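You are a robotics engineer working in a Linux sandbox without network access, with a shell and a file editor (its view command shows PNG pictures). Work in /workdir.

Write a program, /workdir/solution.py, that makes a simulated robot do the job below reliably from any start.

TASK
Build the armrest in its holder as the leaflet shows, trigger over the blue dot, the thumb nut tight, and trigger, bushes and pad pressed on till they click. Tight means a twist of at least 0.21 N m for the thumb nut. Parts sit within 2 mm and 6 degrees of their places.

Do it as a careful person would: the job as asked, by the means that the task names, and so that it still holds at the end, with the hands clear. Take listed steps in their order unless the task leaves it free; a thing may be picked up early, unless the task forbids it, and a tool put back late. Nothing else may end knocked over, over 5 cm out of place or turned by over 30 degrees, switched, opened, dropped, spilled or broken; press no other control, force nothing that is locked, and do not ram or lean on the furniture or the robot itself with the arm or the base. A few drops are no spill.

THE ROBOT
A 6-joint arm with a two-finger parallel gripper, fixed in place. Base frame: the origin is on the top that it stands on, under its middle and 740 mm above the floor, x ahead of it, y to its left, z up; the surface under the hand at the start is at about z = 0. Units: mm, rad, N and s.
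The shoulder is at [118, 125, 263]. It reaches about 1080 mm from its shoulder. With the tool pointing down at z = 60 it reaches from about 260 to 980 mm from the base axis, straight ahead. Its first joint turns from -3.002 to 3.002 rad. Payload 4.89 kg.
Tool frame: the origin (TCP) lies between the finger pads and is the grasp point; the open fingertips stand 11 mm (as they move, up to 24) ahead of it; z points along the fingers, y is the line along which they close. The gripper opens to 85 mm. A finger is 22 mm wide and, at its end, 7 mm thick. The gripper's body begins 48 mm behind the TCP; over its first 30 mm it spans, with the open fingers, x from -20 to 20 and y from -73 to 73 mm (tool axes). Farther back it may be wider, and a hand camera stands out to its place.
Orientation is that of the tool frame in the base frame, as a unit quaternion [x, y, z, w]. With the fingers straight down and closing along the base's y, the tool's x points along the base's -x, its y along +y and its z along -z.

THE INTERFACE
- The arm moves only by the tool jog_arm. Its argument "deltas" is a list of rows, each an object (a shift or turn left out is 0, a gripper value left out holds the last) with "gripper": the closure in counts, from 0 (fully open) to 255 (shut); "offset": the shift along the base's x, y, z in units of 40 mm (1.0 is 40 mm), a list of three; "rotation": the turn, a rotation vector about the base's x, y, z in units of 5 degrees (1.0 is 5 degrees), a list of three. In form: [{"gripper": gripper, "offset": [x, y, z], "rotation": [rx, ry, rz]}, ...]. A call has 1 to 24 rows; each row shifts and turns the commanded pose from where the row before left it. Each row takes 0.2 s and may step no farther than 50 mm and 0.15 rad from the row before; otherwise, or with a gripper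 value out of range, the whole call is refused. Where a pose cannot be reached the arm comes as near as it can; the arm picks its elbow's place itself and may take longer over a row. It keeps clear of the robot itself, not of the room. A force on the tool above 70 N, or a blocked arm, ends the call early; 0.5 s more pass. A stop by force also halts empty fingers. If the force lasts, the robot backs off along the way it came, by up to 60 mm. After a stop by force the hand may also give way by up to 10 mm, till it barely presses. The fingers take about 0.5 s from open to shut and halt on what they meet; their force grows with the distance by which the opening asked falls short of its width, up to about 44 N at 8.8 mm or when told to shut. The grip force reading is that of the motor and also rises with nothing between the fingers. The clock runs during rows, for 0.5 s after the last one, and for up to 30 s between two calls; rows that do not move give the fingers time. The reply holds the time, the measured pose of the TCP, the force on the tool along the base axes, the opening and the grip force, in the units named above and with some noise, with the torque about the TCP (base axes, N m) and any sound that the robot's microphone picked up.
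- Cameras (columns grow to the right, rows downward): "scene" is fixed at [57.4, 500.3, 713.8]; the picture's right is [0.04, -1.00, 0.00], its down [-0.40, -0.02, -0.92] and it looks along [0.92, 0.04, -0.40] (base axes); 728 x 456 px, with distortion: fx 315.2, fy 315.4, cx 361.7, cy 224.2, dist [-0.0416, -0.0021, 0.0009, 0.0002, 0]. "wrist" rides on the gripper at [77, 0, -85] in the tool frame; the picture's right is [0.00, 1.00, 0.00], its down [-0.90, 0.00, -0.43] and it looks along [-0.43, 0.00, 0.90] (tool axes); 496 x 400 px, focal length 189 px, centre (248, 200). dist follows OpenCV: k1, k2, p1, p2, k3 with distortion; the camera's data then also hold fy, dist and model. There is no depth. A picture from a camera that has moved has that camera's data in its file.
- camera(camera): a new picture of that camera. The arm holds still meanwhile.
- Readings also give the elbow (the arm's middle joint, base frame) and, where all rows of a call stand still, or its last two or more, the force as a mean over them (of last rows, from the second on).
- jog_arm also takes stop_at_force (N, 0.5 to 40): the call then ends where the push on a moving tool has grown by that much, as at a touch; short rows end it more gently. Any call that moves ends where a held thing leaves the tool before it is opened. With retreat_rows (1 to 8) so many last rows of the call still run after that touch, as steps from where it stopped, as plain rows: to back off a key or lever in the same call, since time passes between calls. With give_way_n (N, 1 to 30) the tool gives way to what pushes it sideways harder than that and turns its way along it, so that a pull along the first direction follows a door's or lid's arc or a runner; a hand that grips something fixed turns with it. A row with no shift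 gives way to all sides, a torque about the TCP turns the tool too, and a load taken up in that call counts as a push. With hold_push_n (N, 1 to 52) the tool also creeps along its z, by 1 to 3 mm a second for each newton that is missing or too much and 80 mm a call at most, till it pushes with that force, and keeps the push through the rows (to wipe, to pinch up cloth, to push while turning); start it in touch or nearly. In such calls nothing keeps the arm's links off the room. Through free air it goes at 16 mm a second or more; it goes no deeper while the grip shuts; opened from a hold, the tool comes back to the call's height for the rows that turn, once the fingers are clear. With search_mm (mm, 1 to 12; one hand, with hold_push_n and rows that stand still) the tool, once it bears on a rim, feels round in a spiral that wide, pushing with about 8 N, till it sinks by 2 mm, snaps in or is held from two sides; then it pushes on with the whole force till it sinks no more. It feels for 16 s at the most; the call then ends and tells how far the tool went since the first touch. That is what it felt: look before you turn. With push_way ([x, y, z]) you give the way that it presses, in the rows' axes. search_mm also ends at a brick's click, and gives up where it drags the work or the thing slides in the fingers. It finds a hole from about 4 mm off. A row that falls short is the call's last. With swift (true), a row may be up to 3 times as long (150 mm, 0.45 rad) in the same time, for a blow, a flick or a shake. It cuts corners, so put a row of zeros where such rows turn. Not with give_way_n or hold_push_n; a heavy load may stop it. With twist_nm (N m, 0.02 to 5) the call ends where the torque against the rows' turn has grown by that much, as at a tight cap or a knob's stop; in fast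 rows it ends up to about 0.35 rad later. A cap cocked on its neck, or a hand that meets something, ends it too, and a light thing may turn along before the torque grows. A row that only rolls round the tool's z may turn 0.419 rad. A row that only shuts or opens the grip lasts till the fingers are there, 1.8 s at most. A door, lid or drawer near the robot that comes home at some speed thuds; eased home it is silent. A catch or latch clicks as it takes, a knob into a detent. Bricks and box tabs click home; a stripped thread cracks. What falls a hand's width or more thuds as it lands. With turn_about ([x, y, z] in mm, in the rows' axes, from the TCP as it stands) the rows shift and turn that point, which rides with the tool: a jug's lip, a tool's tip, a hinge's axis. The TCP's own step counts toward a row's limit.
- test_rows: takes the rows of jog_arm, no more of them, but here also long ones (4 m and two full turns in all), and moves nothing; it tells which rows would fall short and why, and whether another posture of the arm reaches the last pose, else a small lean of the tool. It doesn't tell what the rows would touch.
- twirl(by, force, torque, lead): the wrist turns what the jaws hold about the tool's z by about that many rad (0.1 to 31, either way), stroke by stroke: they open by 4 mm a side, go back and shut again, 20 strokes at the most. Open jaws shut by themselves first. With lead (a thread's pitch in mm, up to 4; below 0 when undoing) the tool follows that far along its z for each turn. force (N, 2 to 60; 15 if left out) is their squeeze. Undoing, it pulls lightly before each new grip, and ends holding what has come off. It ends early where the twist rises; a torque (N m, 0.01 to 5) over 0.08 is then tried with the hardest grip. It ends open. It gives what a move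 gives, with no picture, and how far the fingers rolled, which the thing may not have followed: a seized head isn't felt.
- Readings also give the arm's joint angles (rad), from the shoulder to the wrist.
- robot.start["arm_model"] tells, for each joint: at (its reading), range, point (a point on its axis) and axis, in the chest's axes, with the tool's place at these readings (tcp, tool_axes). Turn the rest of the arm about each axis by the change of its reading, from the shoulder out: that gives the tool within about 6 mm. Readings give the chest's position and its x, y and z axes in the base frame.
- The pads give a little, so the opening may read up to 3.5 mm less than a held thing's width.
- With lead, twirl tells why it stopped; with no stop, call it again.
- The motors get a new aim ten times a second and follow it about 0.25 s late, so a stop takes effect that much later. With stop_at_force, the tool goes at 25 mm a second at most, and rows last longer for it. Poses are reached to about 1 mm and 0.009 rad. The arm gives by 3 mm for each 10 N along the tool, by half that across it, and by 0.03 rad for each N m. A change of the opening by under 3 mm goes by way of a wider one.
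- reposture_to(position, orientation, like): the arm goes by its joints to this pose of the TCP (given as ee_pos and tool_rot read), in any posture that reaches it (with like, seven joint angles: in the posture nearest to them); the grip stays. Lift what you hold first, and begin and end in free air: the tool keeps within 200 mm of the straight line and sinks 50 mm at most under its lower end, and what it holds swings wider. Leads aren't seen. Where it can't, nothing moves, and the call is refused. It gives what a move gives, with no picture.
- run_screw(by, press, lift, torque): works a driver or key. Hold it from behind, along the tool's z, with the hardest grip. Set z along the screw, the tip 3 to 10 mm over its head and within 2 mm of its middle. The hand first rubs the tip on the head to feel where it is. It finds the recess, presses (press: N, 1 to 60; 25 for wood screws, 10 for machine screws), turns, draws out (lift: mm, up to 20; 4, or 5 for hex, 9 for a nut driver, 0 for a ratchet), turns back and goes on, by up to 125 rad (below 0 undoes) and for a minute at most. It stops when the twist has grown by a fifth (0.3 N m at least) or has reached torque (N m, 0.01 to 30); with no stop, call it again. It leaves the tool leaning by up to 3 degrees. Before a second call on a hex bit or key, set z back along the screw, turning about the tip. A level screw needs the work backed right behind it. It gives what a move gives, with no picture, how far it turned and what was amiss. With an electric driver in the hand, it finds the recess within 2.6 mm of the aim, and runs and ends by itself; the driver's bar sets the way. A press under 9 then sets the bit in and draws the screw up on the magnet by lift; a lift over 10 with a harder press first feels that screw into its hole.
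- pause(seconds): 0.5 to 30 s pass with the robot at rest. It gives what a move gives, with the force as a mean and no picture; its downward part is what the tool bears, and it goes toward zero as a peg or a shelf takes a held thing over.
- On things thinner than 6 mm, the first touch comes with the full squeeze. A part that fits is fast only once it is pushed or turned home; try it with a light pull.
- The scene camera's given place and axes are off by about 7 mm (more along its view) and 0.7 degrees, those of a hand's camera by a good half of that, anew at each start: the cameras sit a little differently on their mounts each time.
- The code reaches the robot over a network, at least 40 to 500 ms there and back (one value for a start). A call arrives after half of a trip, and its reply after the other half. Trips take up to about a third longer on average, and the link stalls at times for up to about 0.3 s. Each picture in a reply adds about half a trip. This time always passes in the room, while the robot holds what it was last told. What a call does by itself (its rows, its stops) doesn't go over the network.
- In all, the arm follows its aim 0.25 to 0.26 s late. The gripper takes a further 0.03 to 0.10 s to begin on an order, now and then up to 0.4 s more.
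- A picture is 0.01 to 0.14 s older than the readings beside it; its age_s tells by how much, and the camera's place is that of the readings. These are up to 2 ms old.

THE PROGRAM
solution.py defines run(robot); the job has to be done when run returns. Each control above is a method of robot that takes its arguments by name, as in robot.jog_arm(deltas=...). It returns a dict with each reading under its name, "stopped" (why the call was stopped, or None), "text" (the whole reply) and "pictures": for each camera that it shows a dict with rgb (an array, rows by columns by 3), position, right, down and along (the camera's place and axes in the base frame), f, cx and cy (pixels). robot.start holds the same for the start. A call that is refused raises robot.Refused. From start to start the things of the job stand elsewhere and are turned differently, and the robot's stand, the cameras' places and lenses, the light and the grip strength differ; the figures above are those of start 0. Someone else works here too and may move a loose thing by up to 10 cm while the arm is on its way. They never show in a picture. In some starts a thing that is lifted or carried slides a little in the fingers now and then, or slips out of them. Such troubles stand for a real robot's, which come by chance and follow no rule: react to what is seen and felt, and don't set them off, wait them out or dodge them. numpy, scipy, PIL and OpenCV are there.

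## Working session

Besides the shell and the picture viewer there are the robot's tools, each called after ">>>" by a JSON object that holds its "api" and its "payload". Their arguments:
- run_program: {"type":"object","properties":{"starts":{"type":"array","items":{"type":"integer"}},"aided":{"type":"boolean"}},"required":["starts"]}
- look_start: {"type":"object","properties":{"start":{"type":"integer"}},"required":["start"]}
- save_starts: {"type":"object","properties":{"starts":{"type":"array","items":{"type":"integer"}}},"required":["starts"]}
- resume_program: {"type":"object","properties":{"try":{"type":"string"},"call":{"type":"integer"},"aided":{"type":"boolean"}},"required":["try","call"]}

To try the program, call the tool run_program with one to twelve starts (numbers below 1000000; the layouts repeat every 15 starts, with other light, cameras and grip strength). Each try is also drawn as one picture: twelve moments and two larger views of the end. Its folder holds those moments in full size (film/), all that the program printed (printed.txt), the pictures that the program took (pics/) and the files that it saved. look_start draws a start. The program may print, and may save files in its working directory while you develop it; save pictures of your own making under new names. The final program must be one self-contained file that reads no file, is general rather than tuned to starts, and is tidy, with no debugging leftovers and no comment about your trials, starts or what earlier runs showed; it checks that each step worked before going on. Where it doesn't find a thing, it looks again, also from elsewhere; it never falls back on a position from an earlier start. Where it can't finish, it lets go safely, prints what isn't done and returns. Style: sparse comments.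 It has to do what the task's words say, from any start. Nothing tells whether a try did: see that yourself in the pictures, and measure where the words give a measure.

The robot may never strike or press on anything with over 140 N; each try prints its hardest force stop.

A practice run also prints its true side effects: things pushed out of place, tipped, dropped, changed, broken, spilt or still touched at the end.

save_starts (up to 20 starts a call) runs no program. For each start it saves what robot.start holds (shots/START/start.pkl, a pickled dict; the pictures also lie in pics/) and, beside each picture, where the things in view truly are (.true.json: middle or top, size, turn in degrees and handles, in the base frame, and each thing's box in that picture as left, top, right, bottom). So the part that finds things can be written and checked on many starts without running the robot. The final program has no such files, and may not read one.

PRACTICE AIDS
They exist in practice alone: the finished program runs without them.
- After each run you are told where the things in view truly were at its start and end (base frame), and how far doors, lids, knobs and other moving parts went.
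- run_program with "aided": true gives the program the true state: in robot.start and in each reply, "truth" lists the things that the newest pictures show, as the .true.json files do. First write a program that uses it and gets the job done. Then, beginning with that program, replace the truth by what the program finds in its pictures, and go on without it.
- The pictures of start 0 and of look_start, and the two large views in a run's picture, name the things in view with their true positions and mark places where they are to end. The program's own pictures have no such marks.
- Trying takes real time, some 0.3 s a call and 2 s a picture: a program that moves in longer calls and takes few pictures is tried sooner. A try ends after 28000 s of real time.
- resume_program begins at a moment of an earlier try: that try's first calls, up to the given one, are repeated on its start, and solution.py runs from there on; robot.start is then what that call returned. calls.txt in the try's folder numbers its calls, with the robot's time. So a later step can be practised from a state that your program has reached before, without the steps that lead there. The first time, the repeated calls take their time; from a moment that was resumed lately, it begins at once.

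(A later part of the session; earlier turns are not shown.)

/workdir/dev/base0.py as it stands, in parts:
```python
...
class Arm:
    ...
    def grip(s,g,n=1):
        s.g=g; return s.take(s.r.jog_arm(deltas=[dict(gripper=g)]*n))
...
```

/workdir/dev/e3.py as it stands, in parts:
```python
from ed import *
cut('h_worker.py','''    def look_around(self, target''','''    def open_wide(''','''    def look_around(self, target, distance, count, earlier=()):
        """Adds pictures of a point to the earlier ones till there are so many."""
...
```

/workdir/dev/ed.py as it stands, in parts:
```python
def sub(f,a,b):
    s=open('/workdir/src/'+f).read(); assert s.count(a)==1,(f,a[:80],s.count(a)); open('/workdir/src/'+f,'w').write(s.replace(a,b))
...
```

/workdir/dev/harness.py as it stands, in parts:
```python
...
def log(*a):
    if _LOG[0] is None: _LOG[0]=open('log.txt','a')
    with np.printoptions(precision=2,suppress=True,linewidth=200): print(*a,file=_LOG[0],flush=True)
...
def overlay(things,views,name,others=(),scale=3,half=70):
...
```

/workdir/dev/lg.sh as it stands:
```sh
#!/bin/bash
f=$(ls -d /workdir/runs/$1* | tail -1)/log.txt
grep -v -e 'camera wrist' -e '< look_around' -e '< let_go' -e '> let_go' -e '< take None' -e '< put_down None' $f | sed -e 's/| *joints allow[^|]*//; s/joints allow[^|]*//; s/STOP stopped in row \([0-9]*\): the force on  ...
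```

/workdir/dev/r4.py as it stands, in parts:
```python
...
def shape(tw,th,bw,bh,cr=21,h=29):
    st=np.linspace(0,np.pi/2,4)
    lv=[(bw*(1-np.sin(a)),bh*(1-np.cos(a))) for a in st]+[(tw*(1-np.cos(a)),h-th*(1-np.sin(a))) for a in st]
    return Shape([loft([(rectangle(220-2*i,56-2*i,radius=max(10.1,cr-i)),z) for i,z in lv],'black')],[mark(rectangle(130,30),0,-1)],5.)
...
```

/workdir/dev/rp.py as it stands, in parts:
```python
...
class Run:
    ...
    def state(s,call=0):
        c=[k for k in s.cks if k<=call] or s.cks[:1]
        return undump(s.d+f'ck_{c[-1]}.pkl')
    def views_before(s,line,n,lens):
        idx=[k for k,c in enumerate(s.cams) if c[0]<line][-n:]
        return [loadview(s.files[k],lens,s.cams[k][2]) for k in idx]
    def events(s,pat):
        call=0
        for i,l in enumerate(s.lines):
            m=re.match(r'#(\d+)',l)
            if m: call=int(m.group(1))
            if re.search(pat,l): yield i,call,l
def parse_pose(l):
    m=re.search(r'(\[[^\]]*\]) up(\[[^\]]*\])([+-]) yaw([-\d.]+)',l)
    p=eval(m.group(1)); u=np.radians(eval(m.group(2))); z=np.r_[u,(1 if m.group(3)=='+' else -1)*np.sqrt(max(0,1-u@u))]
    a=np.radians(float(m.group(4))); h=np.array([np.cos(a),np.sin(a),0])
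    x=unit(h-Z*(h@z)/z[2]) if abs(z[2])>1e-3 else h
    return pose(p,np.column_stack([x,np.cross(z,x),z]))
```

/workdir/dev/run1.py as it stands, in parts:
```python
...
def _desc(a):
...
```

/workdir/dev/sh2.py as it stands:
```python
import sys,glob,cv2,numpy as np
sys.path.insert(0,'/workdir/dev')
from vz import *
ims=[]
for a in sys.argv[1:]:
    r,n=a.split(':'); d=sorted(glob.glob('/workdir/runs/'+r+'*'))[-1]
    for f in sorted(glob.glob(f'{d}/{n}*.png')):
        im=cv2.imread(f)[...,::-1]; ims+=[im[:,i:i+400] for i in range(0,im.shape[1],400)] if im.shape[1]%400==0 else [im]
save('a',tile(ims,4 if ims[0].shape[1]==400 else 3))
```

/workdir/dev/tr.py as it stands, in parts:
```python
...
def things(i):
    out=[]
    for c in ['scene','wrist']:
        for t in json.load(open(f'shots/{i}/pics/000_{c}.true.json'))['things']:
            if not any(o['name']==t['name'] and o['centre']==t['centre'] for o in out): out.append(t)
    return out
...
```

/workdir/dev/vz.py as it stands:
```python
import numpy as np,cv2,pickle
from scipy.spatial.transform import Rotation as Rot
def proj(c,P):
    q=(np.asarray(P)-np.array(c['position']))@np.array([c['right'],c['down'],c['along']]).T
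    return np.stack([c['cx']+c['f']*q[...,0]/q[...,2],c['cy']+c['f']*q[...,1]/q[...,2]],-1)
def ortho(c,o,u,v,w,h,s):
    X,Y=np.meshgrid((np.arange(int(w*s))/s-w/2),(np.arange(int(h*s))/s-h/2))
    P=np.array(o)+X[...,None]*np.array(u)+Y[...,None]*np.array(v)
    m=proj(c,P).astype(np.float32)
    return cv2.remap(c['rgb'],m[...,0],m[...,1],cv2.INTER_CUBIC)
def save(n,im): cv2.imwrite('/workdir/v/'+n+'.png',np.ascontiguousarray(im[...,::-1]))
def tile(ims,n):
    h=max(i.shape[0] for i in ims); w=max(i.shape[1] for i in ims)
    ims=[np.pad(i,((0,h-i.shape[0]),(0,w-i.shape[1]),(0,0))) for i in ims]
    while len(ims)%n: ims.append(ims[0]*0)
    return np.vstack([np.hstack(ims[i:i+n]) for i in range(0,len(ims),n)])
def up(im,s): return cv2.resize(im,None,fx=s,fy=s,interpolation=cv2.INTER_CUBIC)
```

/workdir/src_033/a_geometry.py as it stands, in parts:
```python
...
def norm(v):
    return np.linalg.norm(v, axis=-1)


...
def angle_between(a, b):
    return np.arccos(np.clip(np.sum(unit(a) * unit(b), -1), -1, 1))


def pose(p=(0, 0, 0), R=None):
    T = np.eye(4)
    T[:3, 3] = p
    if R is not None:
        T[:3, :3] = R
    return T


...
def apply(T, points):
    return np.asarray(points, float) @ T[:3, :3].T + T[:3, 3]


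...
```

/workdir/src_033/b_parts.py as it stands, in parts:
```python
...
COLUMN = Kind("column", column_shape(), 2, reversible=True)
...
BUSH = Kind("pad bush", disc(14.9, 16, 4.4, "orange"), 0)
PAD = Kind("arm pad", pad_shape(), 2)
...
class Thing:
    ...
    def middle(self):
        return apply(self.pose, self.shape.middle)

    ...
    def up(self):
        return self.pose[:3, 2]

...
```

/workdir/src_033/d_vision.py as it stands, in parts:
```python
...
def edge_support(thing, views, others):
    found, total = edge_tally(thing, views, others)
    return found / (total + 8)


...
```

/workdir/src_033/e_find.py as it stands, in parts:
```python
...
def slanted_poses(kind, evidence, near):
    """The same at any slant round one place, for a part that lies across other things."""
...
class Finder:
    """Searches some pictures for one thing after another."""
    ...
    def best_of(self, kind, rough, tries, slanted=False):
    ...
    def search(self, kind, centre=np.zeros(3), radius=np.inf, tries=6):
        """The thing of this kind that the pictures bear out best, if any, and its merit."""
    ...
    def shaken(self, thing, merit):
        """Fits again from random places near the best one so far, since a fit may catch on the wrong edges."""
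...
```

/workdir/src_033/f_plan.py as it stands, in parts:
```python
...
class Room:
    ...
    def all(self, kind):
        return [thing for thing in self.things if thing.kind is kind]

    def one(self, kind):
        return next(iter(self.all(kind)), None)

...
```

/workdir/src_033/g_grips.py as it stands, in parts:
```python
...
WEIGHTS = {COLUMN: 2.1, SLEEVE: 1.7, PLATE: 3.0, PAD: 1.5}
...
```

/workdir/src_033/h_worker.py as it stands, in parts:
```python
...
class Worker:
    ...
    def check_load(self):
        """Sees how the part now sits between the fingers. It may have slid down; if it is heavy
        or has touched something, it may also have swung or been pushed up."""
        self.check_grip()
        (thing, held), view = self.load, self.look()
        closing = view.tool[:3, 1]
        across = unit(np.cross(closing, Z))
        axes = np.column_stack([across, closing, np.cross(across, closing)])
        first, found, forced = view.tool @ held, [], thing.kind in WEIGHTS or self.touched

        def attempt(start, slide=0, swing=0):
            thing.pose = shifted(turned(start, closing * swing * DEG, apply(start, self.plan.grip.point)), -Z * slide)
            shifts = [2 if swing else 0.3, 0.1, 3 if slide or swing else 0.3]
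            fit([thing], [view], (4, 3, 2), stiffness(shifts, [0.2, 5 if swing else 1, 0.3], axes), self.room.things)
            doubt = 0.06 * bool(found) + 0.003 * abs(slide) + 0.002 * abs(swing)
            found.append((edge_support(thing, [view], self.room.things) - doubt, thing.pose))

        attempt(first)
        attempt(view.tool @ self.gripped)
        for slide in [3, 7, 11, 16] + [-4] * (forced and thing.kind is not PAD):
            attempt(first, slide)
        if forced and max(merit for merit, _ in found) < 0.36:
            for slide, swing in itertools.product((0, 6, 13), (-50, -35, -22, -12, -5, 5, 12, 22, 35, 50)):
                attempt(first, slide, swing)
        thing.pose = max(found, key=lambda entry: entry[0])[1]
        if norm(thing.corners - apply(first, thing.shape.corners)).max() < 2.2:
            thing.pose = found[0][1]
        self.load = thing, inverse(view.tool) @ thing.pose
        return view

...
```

```bash
cd /workdir; dev/lg.sh 033_start52 160 | grep -v "^#\|plan_aside\|height" | awk '/checkpoint column/{f=1} f' | head -110
```

```text
==== checkpoint column after call 57 cpu 65
> try_step seat(column,0)
> clear_site 
> set_aside <pad bush [417.43,-255.72,-0.2] yaw67.9>
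> study <pad bush [417.43,-255.72,-0.2] yaw67.9>
< search [<pad bush [417.37,-255.77,-0.2] yaw112.8>,1.24] 
< recognise [2] <pad bush [417.36,-255.78,-0.2] yaw61.4> support 0.78 cpu1
< study [2] cpu1
> take <pad bush [417.36,-255.78,-0.2] yaw61.4> Plan(c0.2 w30 pt[0,0,8] tcp[0,0,27.3] lean0/0 open48.0/48.0 goal[513.72,117.69,0.3] yaw0.0) [2]
> comes_free 25.00
< comes_free True 
> draw_in 
< draw_in None 
> put_down [513.72,117.69,0.3] yaw0.0
< check_load View held [0.17,0.01,27.64] up[1.1,0]- yaw-180.0 nominal [0,0,27.34] up[0,0]- yaw180.0 support 0.67
< set_aside True cpu2
< clear_site None cpu4
> study <column [818.35,-276.39,12] yaw-148.7>
< search [<column [818.2,-276.76,12] yaw-149.0>,0.96] 
< recognise [2] <column [818.2,-276.76,12] yaw-149.0> support 0.54 cpu1
< study [2] cpu1
< plan_build Plan(c0.3 w21 pt[0,0,105] tcp[0,0,113.9] lean0/0 open39.0/39.0 goal[509.86,-239.96,8] yaw0.1) 
> take <column [818.2,-276.76,12] yaw-149.0> Plan(c0.3 w21 pt[0,0,105] tcp[0,0,113.9] lean0/0 open39.0/39.0 goal[509.86,-239.96,8] yaw0.1) [2]
> comes_free 25.00
< comes_free True 
> draw_in 
< draw_in None 
> insert seat(column,0)
< check_load View held [-80.85,0.08,88.75] up[43.6,0]- yaw179.9 nominal [0,0,113.9] up[0,0]- yaw180.0 support 0.64
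< check_load View held [-81.27,0.07,88.26] up[43.9,0]- yaw179.9 nominal [0,0,113.9] up[0,0]- yaw180.0 support 0.72
< follow None <holder [509.86,-239.96,0] yaw0.1>
< check_load View held [-82.08,0.1,87.32] up[44.5,0]- yaw179.9 nominal [0,0,113.9] up[0,0]- yaw180.0 support 0.68
< follow None <holder [509.86,-239.96,0] yaw0.1>
> feel_in seat(column,0) -0.00
< feel_in True 
< insert None cpu1
> sits <column [508.53,-239.67,-9.88] up[0.2,-0.1]+ yaw0.0> seat(column,0)
< follow None <holder [509.86,-239.96,0] yaw0.1>
< sits False <column [509.34,-241.43,8.79] up[0.6,0.7]+ yaw0.2> off[0.2,-0.7,0.8] support 0.15
< try_step None cpu7
> try_step seat(column,0)
> clear_site 
< clear_site None cpu3
> study <column [509.34,-241.43,8.79] up[0.6,0.7]+ yaw0.2>
< search [<column [510.34,-236.32,26.35] up[-5,-17.3]+ yaw-2.2>,0.63] cpu5
< search [<column [510.34,-236.32,26.35] up[-5,-17.3]+ yaw-2.2>,0.63] cpu2
< search [<column [377.08,-243.51,34.8] up[57.2,3.1]- yaw-75.5>,0.57] cpu8
< search [<column [506.16,-240.28,8] yaw2.9>,0.53] cpu3
< recognise [] <column [509.34,-241.43,8.79] up[0.6,0.7]+ yaw0.2> support 0.19 cpu20
> lose <column [509.34,-241.43,8.79] up[0.6,0.7]+ yaw0.2> [510,-240.6,68.8]
< lose None 
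! study SETBACK the column is not where it was
! try_step SETBACK the column is not where it was
> recover 
< recover None 
> try_step seat(column,0)
> seek column
< search [<column [508.7,-230.14,8.13] up[-1.3,-12.8]+ yaw-5.0>,0.53] cpu4
< search [<column [515.28,-248.67,22.34] up[-13.2,16.5]+ yaw0.8>,0.52] cpu4
< search [<column [515.28,-248.67,22.34] up[-13.2,16.5]+ yaw0.8>,0.52] cpu2
< search [<column [409.06,-243.71,34.8] up[57.2,3]+ yaw-112.5>,0.51] cpu7
< search [<column [503.35,-240.23,24] yaw-2.0>,0.51] cpu3
< recognise [] <column [508.7,-230.14,8.13] up[-1.3,-12.8]+ yaw-5.0> support 0.13 cpu17
< search [<column [577.54,134.65,13.87] up[56.2,11.4]- yaw101.7>,0.36] cpu4
< search [<column [590.42,145.59,22.56] up[57,-3.5]+ yaw-99.1>,0.80] cpu6
< search [<column [527.67,167.9,22.8] up[57.3,-0.1]+ yaw104.6>,0.28] cpu1
< search [<column [765.07,159.71,21.16] up[57,-0.2]+ yaw-164.8>,0.85] cpu2
< search [None,0.00] cpu1
< search [<column [915.87,172.89,2.39] up[57.3,0.2]+ yaw90.2>,0.19] cpu1
< recognise [] <column [590.42,145.59,22.56] up[57,-3.5]+ yaw-99.1> support 0.04 cpu6
< search [<column [772.68,149.15,17.76] up[55.4,-8.8]+ yaw66.8>,0.88] cpu5
< search [<column [746.07,170.06,22.8] up[57.3,0]- yaw-36.7>,0.31] cpu1
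< search [<column [940.45,159.24,22.85] up[57.3,0.1]- yaw-49.6>,0.79] cpu2
< search [<column [1002.9,133.14,0] yaw118.0>,0.13] cpu1
< search [<column [862.48,180.1,-8.92] yaw-175.6>,0.00] cpu1
< recognise [] <column [772.68,149.15,17.76] up[55.4,-8.8]+ yaw66.8> support 0.02 cpu6
< search [<column [514.43,-242.44,29.05] yaw-3.5>,0.56] cpu3
< search [<column [505.44,-236.69,12.52] up[7.9,-7.9]+ yaw0.2>,0.56] cpu5
< search [<column [505.44,-236.69,12.52] up[7.9,-7.9]+ yaw0.2>,0.56] cpu2
< search [<column [514.52,-244.82,17.69] yaw-2.7>,0.49] cpu8
< search [<column [514.52,-244.82,17.69] yaw-2.7>,0.49] cpu4
< recognise [] <column [514.43,-242.44,29.05] yaw-3.5> support 0.11 cpu20
< search [<column [1036.81,159.88,2.99] up[-11.5,-19.7]+ yaw-5.1>,0.80] cpu7
< search [<column [993.36,158.87,22.8] up[57.3,0.1]- yaw-70.2>,0.37] cpu3
< search [<column [958.08,158.6,21.04] up[57.3,-0.1]+ yaw-94.3>,0.43] cpu3
< recognise [] <column [1036.81,159.88,2.99] up[-11.5,-19.7]+ yaw-5.1> support 0.06 cpu6
< search [<column [510.51,-234.29,28.38] up[2.9,-6]+ yaw-2.0>,0.65] cpu5
< search [<column [441.06,-226.1,10.4] up[57.3,-0.2]- yaw89.8>,0.61] cpu4
< search [<column [514.53,-248.11,25.6] up[-13.2,16.4]+ yaw-0.9>,0.58] cpu2
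< search [<column [514.45,-235.93,9.9] up[-6.6,-12]+ yaw0.1>,0.50] cpu8
< search [<column [514.45,-235.93,9.9] up[-6.6,-12]+ yaw0.1>,0.50] cpu8
< recognise [] <column [510.51,-234.29,28.38] up[2.9,-6]+ yaw-2.0> support 0.12 cpu24
< search [<column [422.4,-37.26,4.09] yaw-179.7>,0.37] cpu5
! seek SETBACK the column is not to be found
! try_step SETBACK the column is not to be found
> recover 
< recover None 
> try_step seat(column,0)
> seek column
< search [<column [511.3,-243.96,15.16] up[-1,12.1]+ yaw3.5>,0.53] cpu3
< search [<column [503.66,-238.36,17.7] up[15.9,-0.6]+ yaw4.5>,0.60] cpu4
< search [<column [503.66,-238.36,17.7] up[15.9,-0.6]+ yaw4.5>,0.60] cpu3
< search [<column [507.4,-232.98,20.52] yaw-1.1>,0.51] cpu4
< search [<column [507.4,-232.98,20.52] yaw-1.1>,0.51] cpu3
< recognise [] <column [511.3,-243.96,15.16] up[-1,12.1]+ yaw3.5> support 0.12 cpu16
< search [<column [512.87,-228.6,12] yaw-0.5>,0.37] cpu2
< search [<column [508.96,-235.18,23.24] up[-1.1,-12.2]+ yaw1.3>,0.56] cpu3
< search [<column [504.67,-241.62,13.35] up[11.6,5.2]+ yaw-1.1>,0.61] cpu4
< search [<column [504.67,-241.62,13.35] up[11.6,5.2]+ yaw-1.1>,0.61] cpu1
< search [<column [490.05,-208.53,38.76] up[-55.8,-13]+ yaw-33.9>,0.55] cpu6
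```

```bash
cd /workdir; dev/lg.sh 033_start52 170 | awk '/> take <column/{f=1} /> sits/{exit} f' | cut -c1-170; ls runs/033_start52 | tr '\n' ' ' | cut -c1-700
```

```text
> take <column [818.2,-276.76,12] yaw-149.0> Plan(c0.3 w21 pt[0,0,105] tcp[0,0,113.9] lean0/0 open39.0/39.0 goal[509.86,-239.96,8] yaw0.1) [2]
#84 24r d=[15.5,-1.4,21.2] g0 -> t183.7 p[815.5,-276.3,160.4] F[-0.1,-0.2,0.1] w85.1 
#85 6r d=[3.7,-0.2,0.7] g0 -> t185.4 p[818.3,-275.9,161.2] F[-0.2,-0.3,-0.4] w85.3 
#86 1r d=[0,0,0] g138 -> t186.6 p[818.2,-275.9,160.9] F[-0.4,0,-0.4] w38.8 
#88 2r d=[0.4,-0.9,-4.8] g138 -> t187.8 p[818.9,-276.9,156] F[0.2,0.8,0.5] w38.8 
#89 6r d=[-0.2,0.1,-27.9] g138 {'saf': 6} -> t189.6 p[818.7,-277,128.8] F[0.1,1.1,-0.7] w38.8 
#90 2r d=[0,0.2,-2.7] g138 -> t190.6 p[818.7,-276.8,126.7] F[-0.1,0.4,-0.2] w38.8 
#91 1r d=[0,0,-0.3] g138 -> t191.3 p[818.6,-276.8,125.4] F[-0.6,0.7,-0.5] w38.8 
#92 1r d=[0,0,0.3] g138 -> t192.1 p[818.7,-276.8,126.5] F[0.6,0.9,0.8] w38.8 
#93 1r d=[0,0,0] g255 -> t193.3 p[818.8,-276.9,126.6] F[-0.3,-0.6,0.7] w21.3 gf42.9 
#94 2r d=[0,0,0] g255 -> t194.3 p[818.8,-276.9,126.6] F[0.8,0.3,0.3] w21.3 gf43.5 
> comes_free 25.00
#95 4r d=[0,0,25] g255 {'saf': 20} -> t195.9 p[818.5,-276.9,150.8] F[0.1,1.2,-2.5] w21.3 gf43.0 
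< comes_free True 
> draw_in 
< draw_in None 
> insert seat(column,0)
#96 11r d=[-308.2,36.9,28.6] g255 -> t198.8 p[509.1,-240.4,179.5] F[-0.4,-0.6,-1.5] w21.3 gf43.2 
< check_load View held [-80.85,0.08,88.75] up[43.6,0]- yaw179.9 nominal [0,0,113.9] up[0,0]- yaw180.0 support 0.64
#98 11r d=[16.4,0.4,4.8] g255 -> t202.3 p[526.3,-239.6,184.5] F[-0.1,1.1,-2.7] w21.3 gf43.2 
< check_load View held [-81.27,0.07,88.26] up[43.9,0]- yaw179.9 nominal [0,0,113.9] up[0,0]- yaw180.0 support 0.72
< follow None <holder [509.86,-239.96,0] yaw0.1>
#100 3r d=[-0.6,-0.3,-16.3] g255 -> t203.7 p[526.6,-239.7,167.5] F[0.3,-0.1,-2.3] w21.3 gf42.4 
< check_load View held [-82.08,0.1,87.32] up[44.5,0]- yaw179.9 nominal [0,0,113.9] up[0,0]- yaw180.0 support 0.68
< follow None <holder [509.86,-239.96,0] yaw0.1>
#102 2r d=[-0.3,-0.3,-3.6] g255 -> t204.9 p[526.8,-239.8,164.7] F[0.2,-0.9,-1.5] w21.3 gf42.6 
#103 1r d=[-0.2,-0.1,-0.4] g255 -> t205.7 p[526.1,-240.4,163.7] F[0.3,0,-2.9] w21.3 gf42.7 
#104 1r d=[0.1,0.1,0.1] g255 -> t206.5 p[526.3,-240.2,163.4] F[0.2,-0.4,-2] w21.3 gf42.8 
> feel_in seat(column,0) -0.00
< height 36.51 
#105 15r d=[0,0,-59.2] g255 {'saf': 4} -> t210.3 p[525.4,-240,109] F[-1.2,0.6,0.2] w20.9 gf42.8 STOPF15| 
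< height -17.88 
< height -17.88 
< feel_in True 
< insert None cpu1
#106 1r d=[0,0,0] g138 -> t211.3 p[525.4,-240,109] F[-0.4,0.4,0.6] w39.3 
#107 3r d=[27.1,0.1,22.1] g138 -> t212.5 p[552.7,-239.9,130.7] F[0.7,0.7,-0.4] w39.3 
calls.txt ck_57.pkl film film.png log.txt o043_recog.png o048_recog.png o052_recog.png o056_recog.png o061_recog.png o074_load.png o083_recog.png o097_load.png o099_load.png o101_load.png o112_sits.png o121_recog.png o136_recog.png o157_recog.png o165_recog.png o173_recog.png o206_recog.png o215_recog.png o230_recog.png o252_recog.png o291_recog.png o306_recog.png o316_recog.png o325_recog.png o346_recog.png o385_recog.png o400_recog.png o417_recog.png o425_recog.png o440_recog.png o448_recog.png o456_recog.png o507_recog.png o515_recog.png o523_recog.png pics printed.txt solution.py 
```

View /workdir/runs/033_start52/film.png

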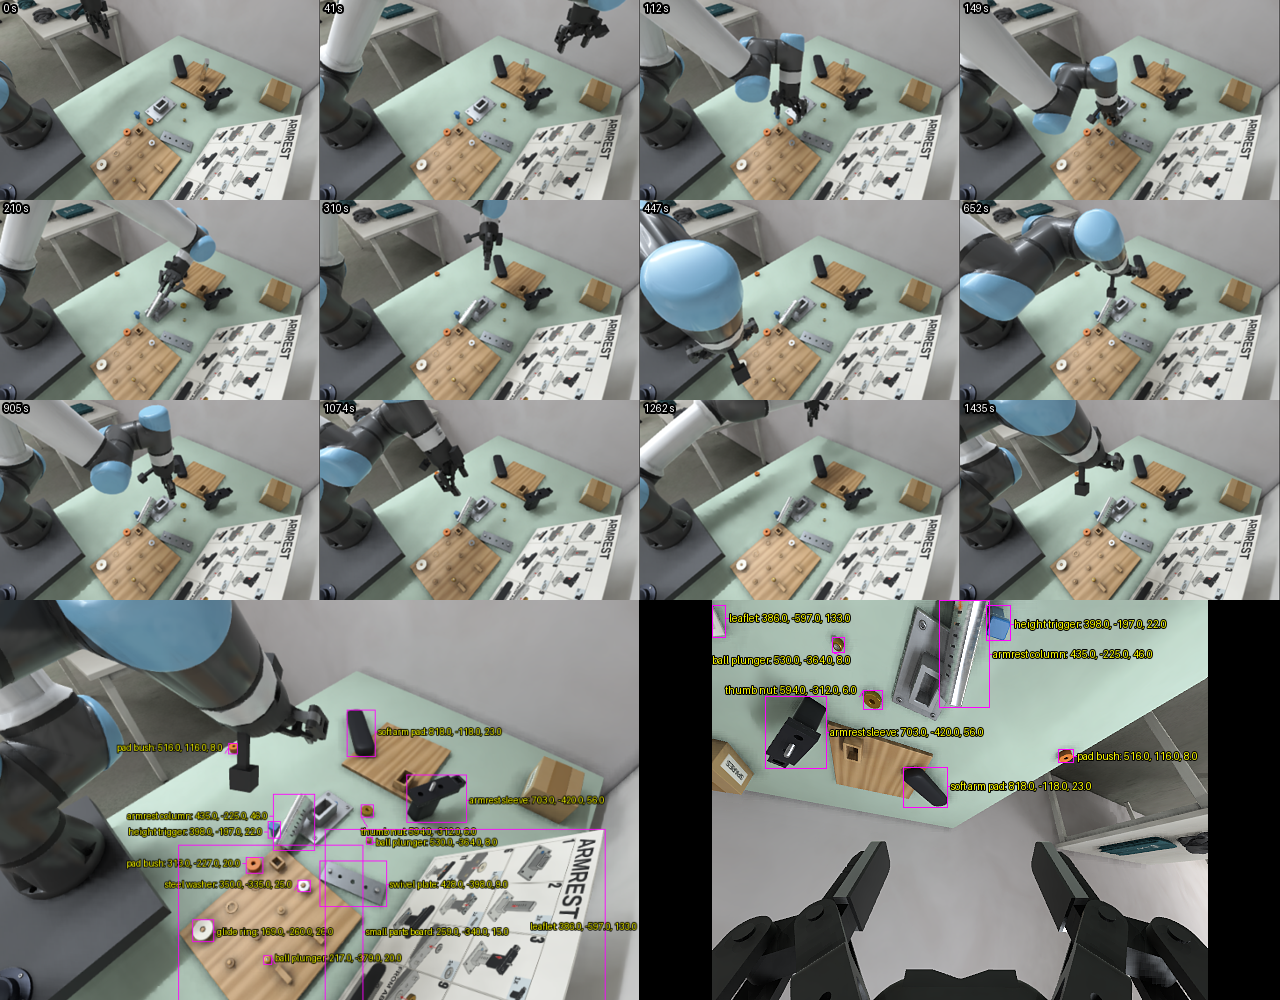

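```bash
cd /workdir/dev; python3 sh2.py 033_start52:o097 033_start52:o099 033_start52:o101 033_start52:o112 033_start52:o121 2>&1 | tail -3; cat rp.py
```

```text
# helpers to replay logged looks
import sys,glob,json,re,os; sys.path.insert(0,'/workdir'); sys.path.insert(0,'/workdir/dev')
import solution as S
from solution import *
from vz import save,tile,up,ortho
S.log=lambda *a:None
def loadview(f,lens,width=85.4):
    j=json.load(open(f[:-4]+'.json')); j['rgb']=cv2.imread(f)[...,::-1].copy(); return View(j,lens,width)
class Run:
    def __init__(s,prefix):
        s.d=sorted(glob.glob('/workdir/runs/'+prefix+'*'))[-1]+'/'; s.lines=open(s.d+'log.txt').read().split('\n')
        fs=sorted(glob.glob(s.d+'pics/*_wrist.png'),key=lambda f:int(f.split('/')[-1].split('_')[0]))
        s.cams=[]; w=85.4
        for i,l in enumerate(s.lines):
            m=re.search(r' w([\d.]+) gf',l)
            if m: w=float(m.group(1))
            m=re.match(r'#(\d+) camera',l)
            if m: s.cams.append((i,int(m.group(1)),w))
        s.files=fs[len(fs)-len(s.cams):]
        s.cks=sorted(int(re.search(r'ck_(\d+)',f).group(1)) for f in glob.glob(s.d+'ck_*.pkl'))
    def state(s,call=0):
        c=[k for k in s.cks if k<=call] or s.cks[:1]
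        return undump(s.d+f'ck_{c[-1]}.pkl')
    def views_before(s,line,n,lens):
        idx=[k for k,c in enumerate(s.cams) if c[0]<line][-n:]
        return [loadview(s.files[k],lens,s.cams[k][2]) for k in idx]
    def events(s,pat):
        call=0
        for i,l in enumerate(s.lines):
            m=re.match(r'#(\d+)',l)
            if m: call=int(m.group(1))
            if re.search(pat,l): yield i,call,l
def parse_pose(l):
    m=re.search(r'(\[[^\]]*\]) up(\[[^\]]*\])([+-]) yaw([-\d.]+)',l)
    p=eval(m.group(1)); u=np.radians(eval(m.group(2))); z=np.r_[u,(1 if m.group(3)=='+' else -1)*np.sqrt(max(0,1-u@u))]
    a=np.radians(float(m.group(4))); h=np.array([np.cos(a),np.sin(a),0])
    x=unit(h-Z*(h@z)/z[2]) if abs(z[2])>1e-3 else h
    return pose(p,np.column_stack([x,np.cross(z,x),z]))
```

View /workdir/v/a.png

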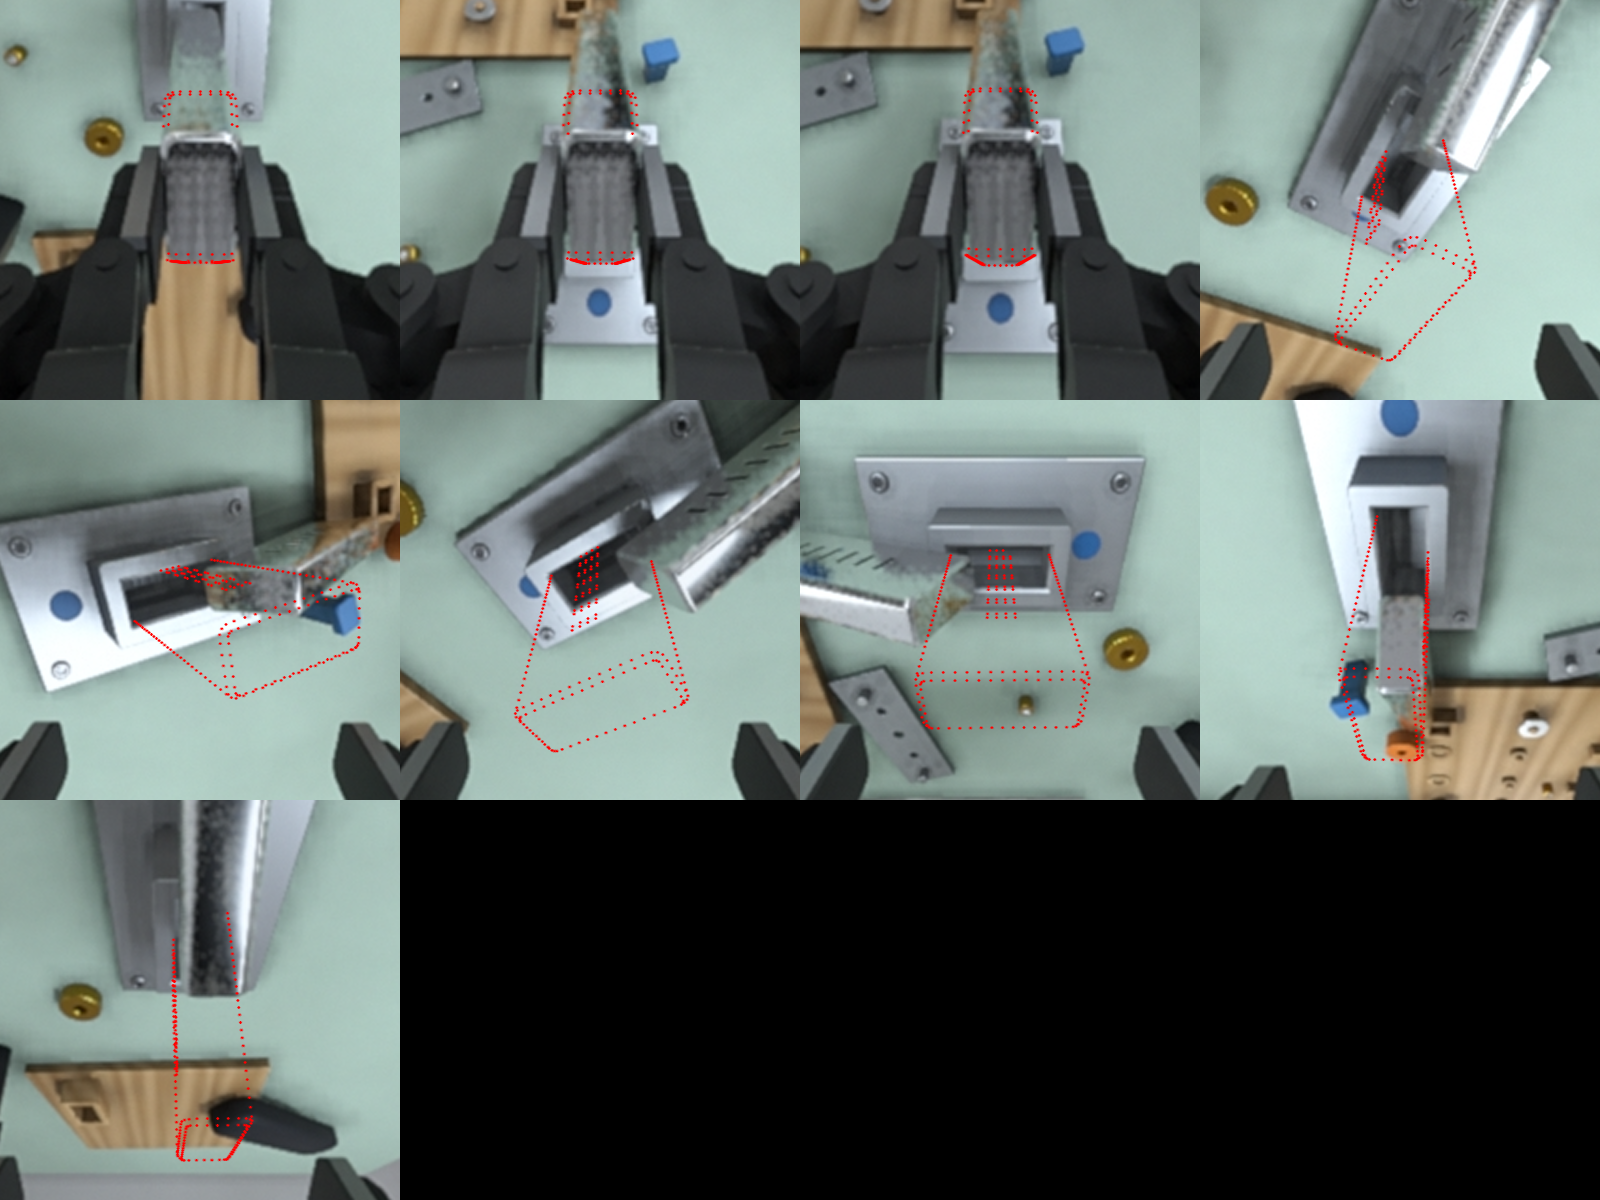

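```bash
cd /workdir/dev; cat > st2.py <<'E'
import re,glob
from rp import *
for f in sorted(glob.glob('../runs/029*/log.txt')+glob.glob('../runs/03*/log.txt')):
    L=open(f).read().split('\n'); cur=None; touched=False; call=0; seq=[]
    for l in L:
        m=re.match(r'#(\d+)',l)
        if m: call=int(m.group(1))
        m=re.search(r'> take <([a-z ]+) (\[.*?yaw[-\d.]+)> Plan\(c([\d.]+) w(\d+) pt(\[[^]]*\]) tcp(\[[^]]*\]) lean(\d+)/(\d+)',l)
        if m: cur=m; touched=False
        if '> feel_in' in l: touched=True
        m=re.search(r'check_load View held (.*) nominal (.*) support ([\d.]+)',l)
        if m and cur:
            a,b=parse_pose(m.group(1)),parse_pose(m.group(2))
            ang=np.degrees(angle_between(a[:3,2],b[:3,2]))
            if ang>8: print(f.split('/')[2],call,cur.group(1),'pt',cur.group(5),'lean',cur.group(7),cur.group(8),'startup',parse_pose(cur.group(2))[2,2].round(2),'touched' if touched else '','swing',round(ang),'sup',m.group(3))
E
python3 st2.py
```

```text
029_start49 332 washer pt [0.0, 0.0, 1.25] lean 0 0 startup 1.0  swing 56 sup 0.54
029_start49 334 washer pt [0.0, 0.0, 1.25] lean 0 0 startup 1.0  swing 56 sup 0.20
029_start49 336 washer pt [0.0, 0.0, 1.25] lean 0 0 startup 1.0  swing 56 sup 0.15
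029_start54 337 washer pt [0.0, 0.0, 1.25] lean 0 0 startup 1.0  swing 24 sup 0.33
029_start54 339 washer pt [0.0, 0.0, 1.25] lean 0 0 startup 1.0  swing 24 sup 0.37
029_start54 346 washer pt [0.0, 0.0, 1.25] lean 0 0 startup 1.0  swing 9 sup 0.44
029_start54 349 washer pt [0.0, 0.0, 1.25] lean 0 0 startup 1.0  swing 9 sup 0.47
029_start54 351 washer pt [0.0, 0.0, 1.25] lean 0 0 startup 1.0  swing 9 sup 0.37
029_start58 434 ball plunger pt [0, 0, 8] lean 0 0 startup 1.0  swing 15 sup 0.48
029_start58 436 ball plunger pt [0, 0, 8] lean 0 0 startup 1.0  swing 15 sup 0.40
029_start58 438 ball plunger pt [0, 0, 8] lean 0 0 startup 1.0  swing 15 sup 0.51
029_start58 456 ball plunger pt [0, 0, 8] lean 0 0 startup 1.0 touched swing 15 sup 0.38
029_start58 458 ball plunger pt [0, 0, 8] lean 0 0 startup 1.0 touched swing 15 sup 0.51
029_start58 476 ball plunger pt [0, 0, 8] lean 0 0 startup 1.0 touched swing 15 sup 0.42
029_start58 478 ball plunger pt [0, 0, 8] lean 0 0 startup 1.0 touched swing 15 sup 0.51
029_start58 495 ball plunger pt [0, 0, 8] lean 0 0 startup 1.0 touched swing 15 sup 0.52
029_start62 376 swivel plate pt [-55.0, 0.0, 3.5] lean 23 15 startup 0.95  swing 11 sup 0.28
029_start62 439 washer pt [0.0, 0.0, 1.25] lean 0 0 startup 1.0  swing 22 sup 0.42
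029_start62 442 washer pt [0.0, 0.0, 1.25] lean 0 0 startup 1.0  swing 22 sup 0.43
029_start62 444 washer pt [0.0, 0.0, 1.25] lean 0 0 startup 1.0  swing 22 sup 0.46
029_start62 534 thumb nut pt [0, 0, 6] lean 0 0 startup 1.0 touched swing 179 sup 0.72
031_start65 400 thumb nut pt [0, 0, 6] lean 0 0 startup 1.0 touched swing 179 sup 0.66
032_start77 177 arm pad pt [-50, 0, 14] lean 34 30 startup 0.98  swing 10 sup 0.44
032_start77 179 arm pad pt [-50, 0, 14] lean 34 30 startup 0.98  swing 13 sup 0.48
033_start105 571 thumb nut pt [0, 0, 6] lean 0 1 startup 1.0 touched swing 180 sup 0.67
033_start52 97 column pt [0, 0, 105] lean 0 0 startup 1.0  swing 50 sup 0.64
033_start52 99 column pt [0, 0, 105] lean 0 0 startup 1.0  swing 50 sup 0.72
033_start52 101 column pt [0, 0, 105] lean 0 0 startup 1.0  swing 51 sup 0.68
```

```bash
cd /workdir/dev; cat u4.py | head -40; cat > u7.py <<'E'
from rp import *
import time
r=Run('033_start52'); w=r.state(100)
col=w.room.one(COLUMN); w.room.things.remove(col)
b=min(w.room.all(BUSH),key=lambda t:norm(t.middle-[417,-255,8])); b.pose=pose([514,117,0])
for i,call,l in r.events('< recognise'):
    if call<115 or call>140: continue
    V=r.views_before(i,4,w.lens); F=Finder(V,w.room); ev=F.evidence('steel')
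    c=np.array([435,-225,46.])
    sl=slanted_poses(COLUMN,ev,c)
    print(call,[ (round(s,2),(apply(T,COLUMN.shape.middle)-c).round().tolist(),T[:3,2].round(2).tolist()) for s,T,p in sl[:5]])
    t,m=F.shaken(*F.best_of(COLUMN,sl,10,True)); print(S._desc(t),t.middle.round(1),m,edge_support(t,V,w.room.things))
    S.overlay([t],V,f'/workdir/v/t{call}',w.room.things)
E
python3 u7.py
```

```text
from u2 import *
ims=[]; allv={}
def test(name,w,V,kind,T):
    t0=time.time(); f=Finder(V,w.room); res=[]
    for base in f.known:
        if base.kind in ALIKE_GROUND[kind]:
            n=len(wedged_poses(base) if kind is COLUMN else perched_poses(base,f.known,T[:3,3],140))
            r=f.by_edges(kind,base,T[:3,3],140); res+=r; print('   ',base.kind.name,n,[round(m,2) for _,m in r])
    t,m=max(res,key=lambda e:e[1])
    print(name,round(time.time()-t0,1),round(m,2),S._desc(t),round(edge_support(t,V,w.room.things),2),flush=True)
    S.overlay([t],V[:4],'/tmp/o',w.room.things); im=cv2.imread('/tmp/o.png')[...,::-1]; ims.extend(im[:,i:i+400] for i in range(0,im.shape[1],400))
for name,w,V,kind,T in cases():
    if name.startswith('wash') or len(ims)<8: test(name,w,V,kind,T)
save('a',tile(ims,4))
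121 [(np.float32(0.08), [-5.0, -10.0, 5.0], [-0.84, 0.01, -0.55]), (np.float32(0.06), [-5.0, -10.0, 5.0], [-0.77, 0.07, -0.63]), (np.float32(0.06), [-4.0, -13.0, 4.0], [0.83, -0.06, 0.55]), (np.float32(0.06), [4.0, -11.0, 2.0], [-0.95, 0.02, -0.33]), (np.float32(0.06), [-18.0, -9.0, -4.0], [0.89, -0.06, 0.46])]
<column [496.97, -236.61, 34.8] up[-57.2, -3.6]+ yaw-84.7> [ 437.1 -240.4   34.8] 0.5709917047291699 0.32099170472916994
136 [(np.float32(-0.04), [-10.0, -27.0, 3.0], [-0.9, -0.06, -0.44]), (np.float32(-0.05), [54.0, -19.0, -9.0], [0.93, -0.01, -0.36]), (np.float32(-0.06), [54.0, -12.0, -9.0], [0.92, 0.19, -0.34]), (np.float32(-0.06), [54.0, -16.0, -9.0], [-0.94, -0.1, 0.33]), (np.float32(-0.07), [53.0, -9.0, -11.0], [0.89, 0.24, -0.39])]
<column [479.66, -240.54, 51.66] up[-57.2, 3.2]- yaw-179.7> [ 419.8 -237.2   51.7] 0.5227513790472141 0.27275137904721414
```

```bash
cd /workdir/dev; cat u2.py | head -30; python3 - <<'E'
from ed import *
sub('h_worker.py','''        """Sees how the part now sits between the fingers. It may have slid down; if it is heavy
        or has touched something, it may also have swung or been pushed up."""
''','''        """Sees how the part now sits between the fingers. It may have slid down or swung the way
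        that its weight pulls; if it has touched something, it may have swung either way or been pushed up."""
''')
sub('h_worker.py','''        first, found, forced = view.tool @ held, [], thing.kind in WEIGHTS or self.touched
''','''        first, found, grip = view.tool @ held, [], self.plan.grip
        levers = [np.cross(thing.shape.middle - grip.point, -T[2, :3]) @ grip.pose[:3, 1] * (thing.kind in WEIGHTS)
                  for T in (self.plan.start, first)]
        swings = [side * angle for side in (-1, 1) for angle in (5, 12, 22, 35, 50)
                  if self.touched or max(side * lever for lever in levers) > 8]
''')
sub('h_worker.py','''apply(start, self.plan.grip.point)), -Z * slide)''','''apply(start, grip.point)), -Z * slide)''')
sub('h_worker.py','''[-4] * (forced and thing.kind is not PAD):
            attempt(first, slide)
        if forced and max(merit for merit, _ in found) < 0.36:
            for slide, swing in itertools.product((0, 6, 13), (-50, -35, -22, -12, -5, 5, 12, 22, 35, 50)):
''','''[-4] * (bool(swings) and thing.kind is not PAD):
            attempt(first, slide)
        if max(merit for merit, _ in found) < 0.36:
            for slide, swing in itertools.product((0, 6, 13), swings):
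''')
E
python3 -c "
import cv2;print(cv2.__version__,cv2.createLineSegmentDetector())"
```

```text
from rp import *
import time
def cases():
    r=Run('029_start48'); w=r.state(100); w.room.things=[t for t in w.room.things if t.kind is not COLUMN and not(t.kind in(PLATE,PLUNGER))]
    H=w.room.one(HOLDER).pose
    for i,c,l in list(r.events('< recognise False <column'))[:6]:
        yield 'col%d'%c,w,r.views_before(i,2,w.lens),COLUMN,parse_pose(l)
    r=Run('029_start49'); w=r.state(315); w.room.things.remove(w.room.one(WASHER))
    for i,c,l in list(r.events('< sits False <washer'))[:1]+list(r.events('< recognise.*<washer .823'))[:1]:
        yield 'wash%d'%c,w,r.views_before(i,2,w.lens),WASHER,pose([755.5,-389.3,154.2])
if __name__=='__main__':
  ims=[]
  for name,w,V,kind,T in cases():
    rng=np.random.default_rng(1); out=[]; t0=time.time()
    for _ in range(150):
        s,a=(6,8) if kind is COLUMN else (9,35)
        t=Thing(kind,T); t.pose=shifted(turned(T,rng.normal(0,a*DEG,3),t.middle),rng.normal(0,s,3))
        re_=reaches_for(t,V)
        fit([t],V,(1.5*re_[0],)+re_,FREE,w.room.things); f,n=edge_tally(t,V,w.room.things)
        out.append((f-0.3*n,f/(n+8),t))
    out.sort(key=lambda e:-e[0])
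    print(name,round(time.time()-t0,1),[(round(a),round(b,2)) for a,b,_ in out[:8]],S._desc(out[0][2]),flush=True)
    S.overlay([out[0][2]],V,'/tmp/o',w.room.things); ims.append(cv2.imread('/tmp/o.png')[...,::-1])
  save('a',tile(ims,2))
4.12.0 < cv2.LineSegmentDetector 0x7fb6fc358c10>
```

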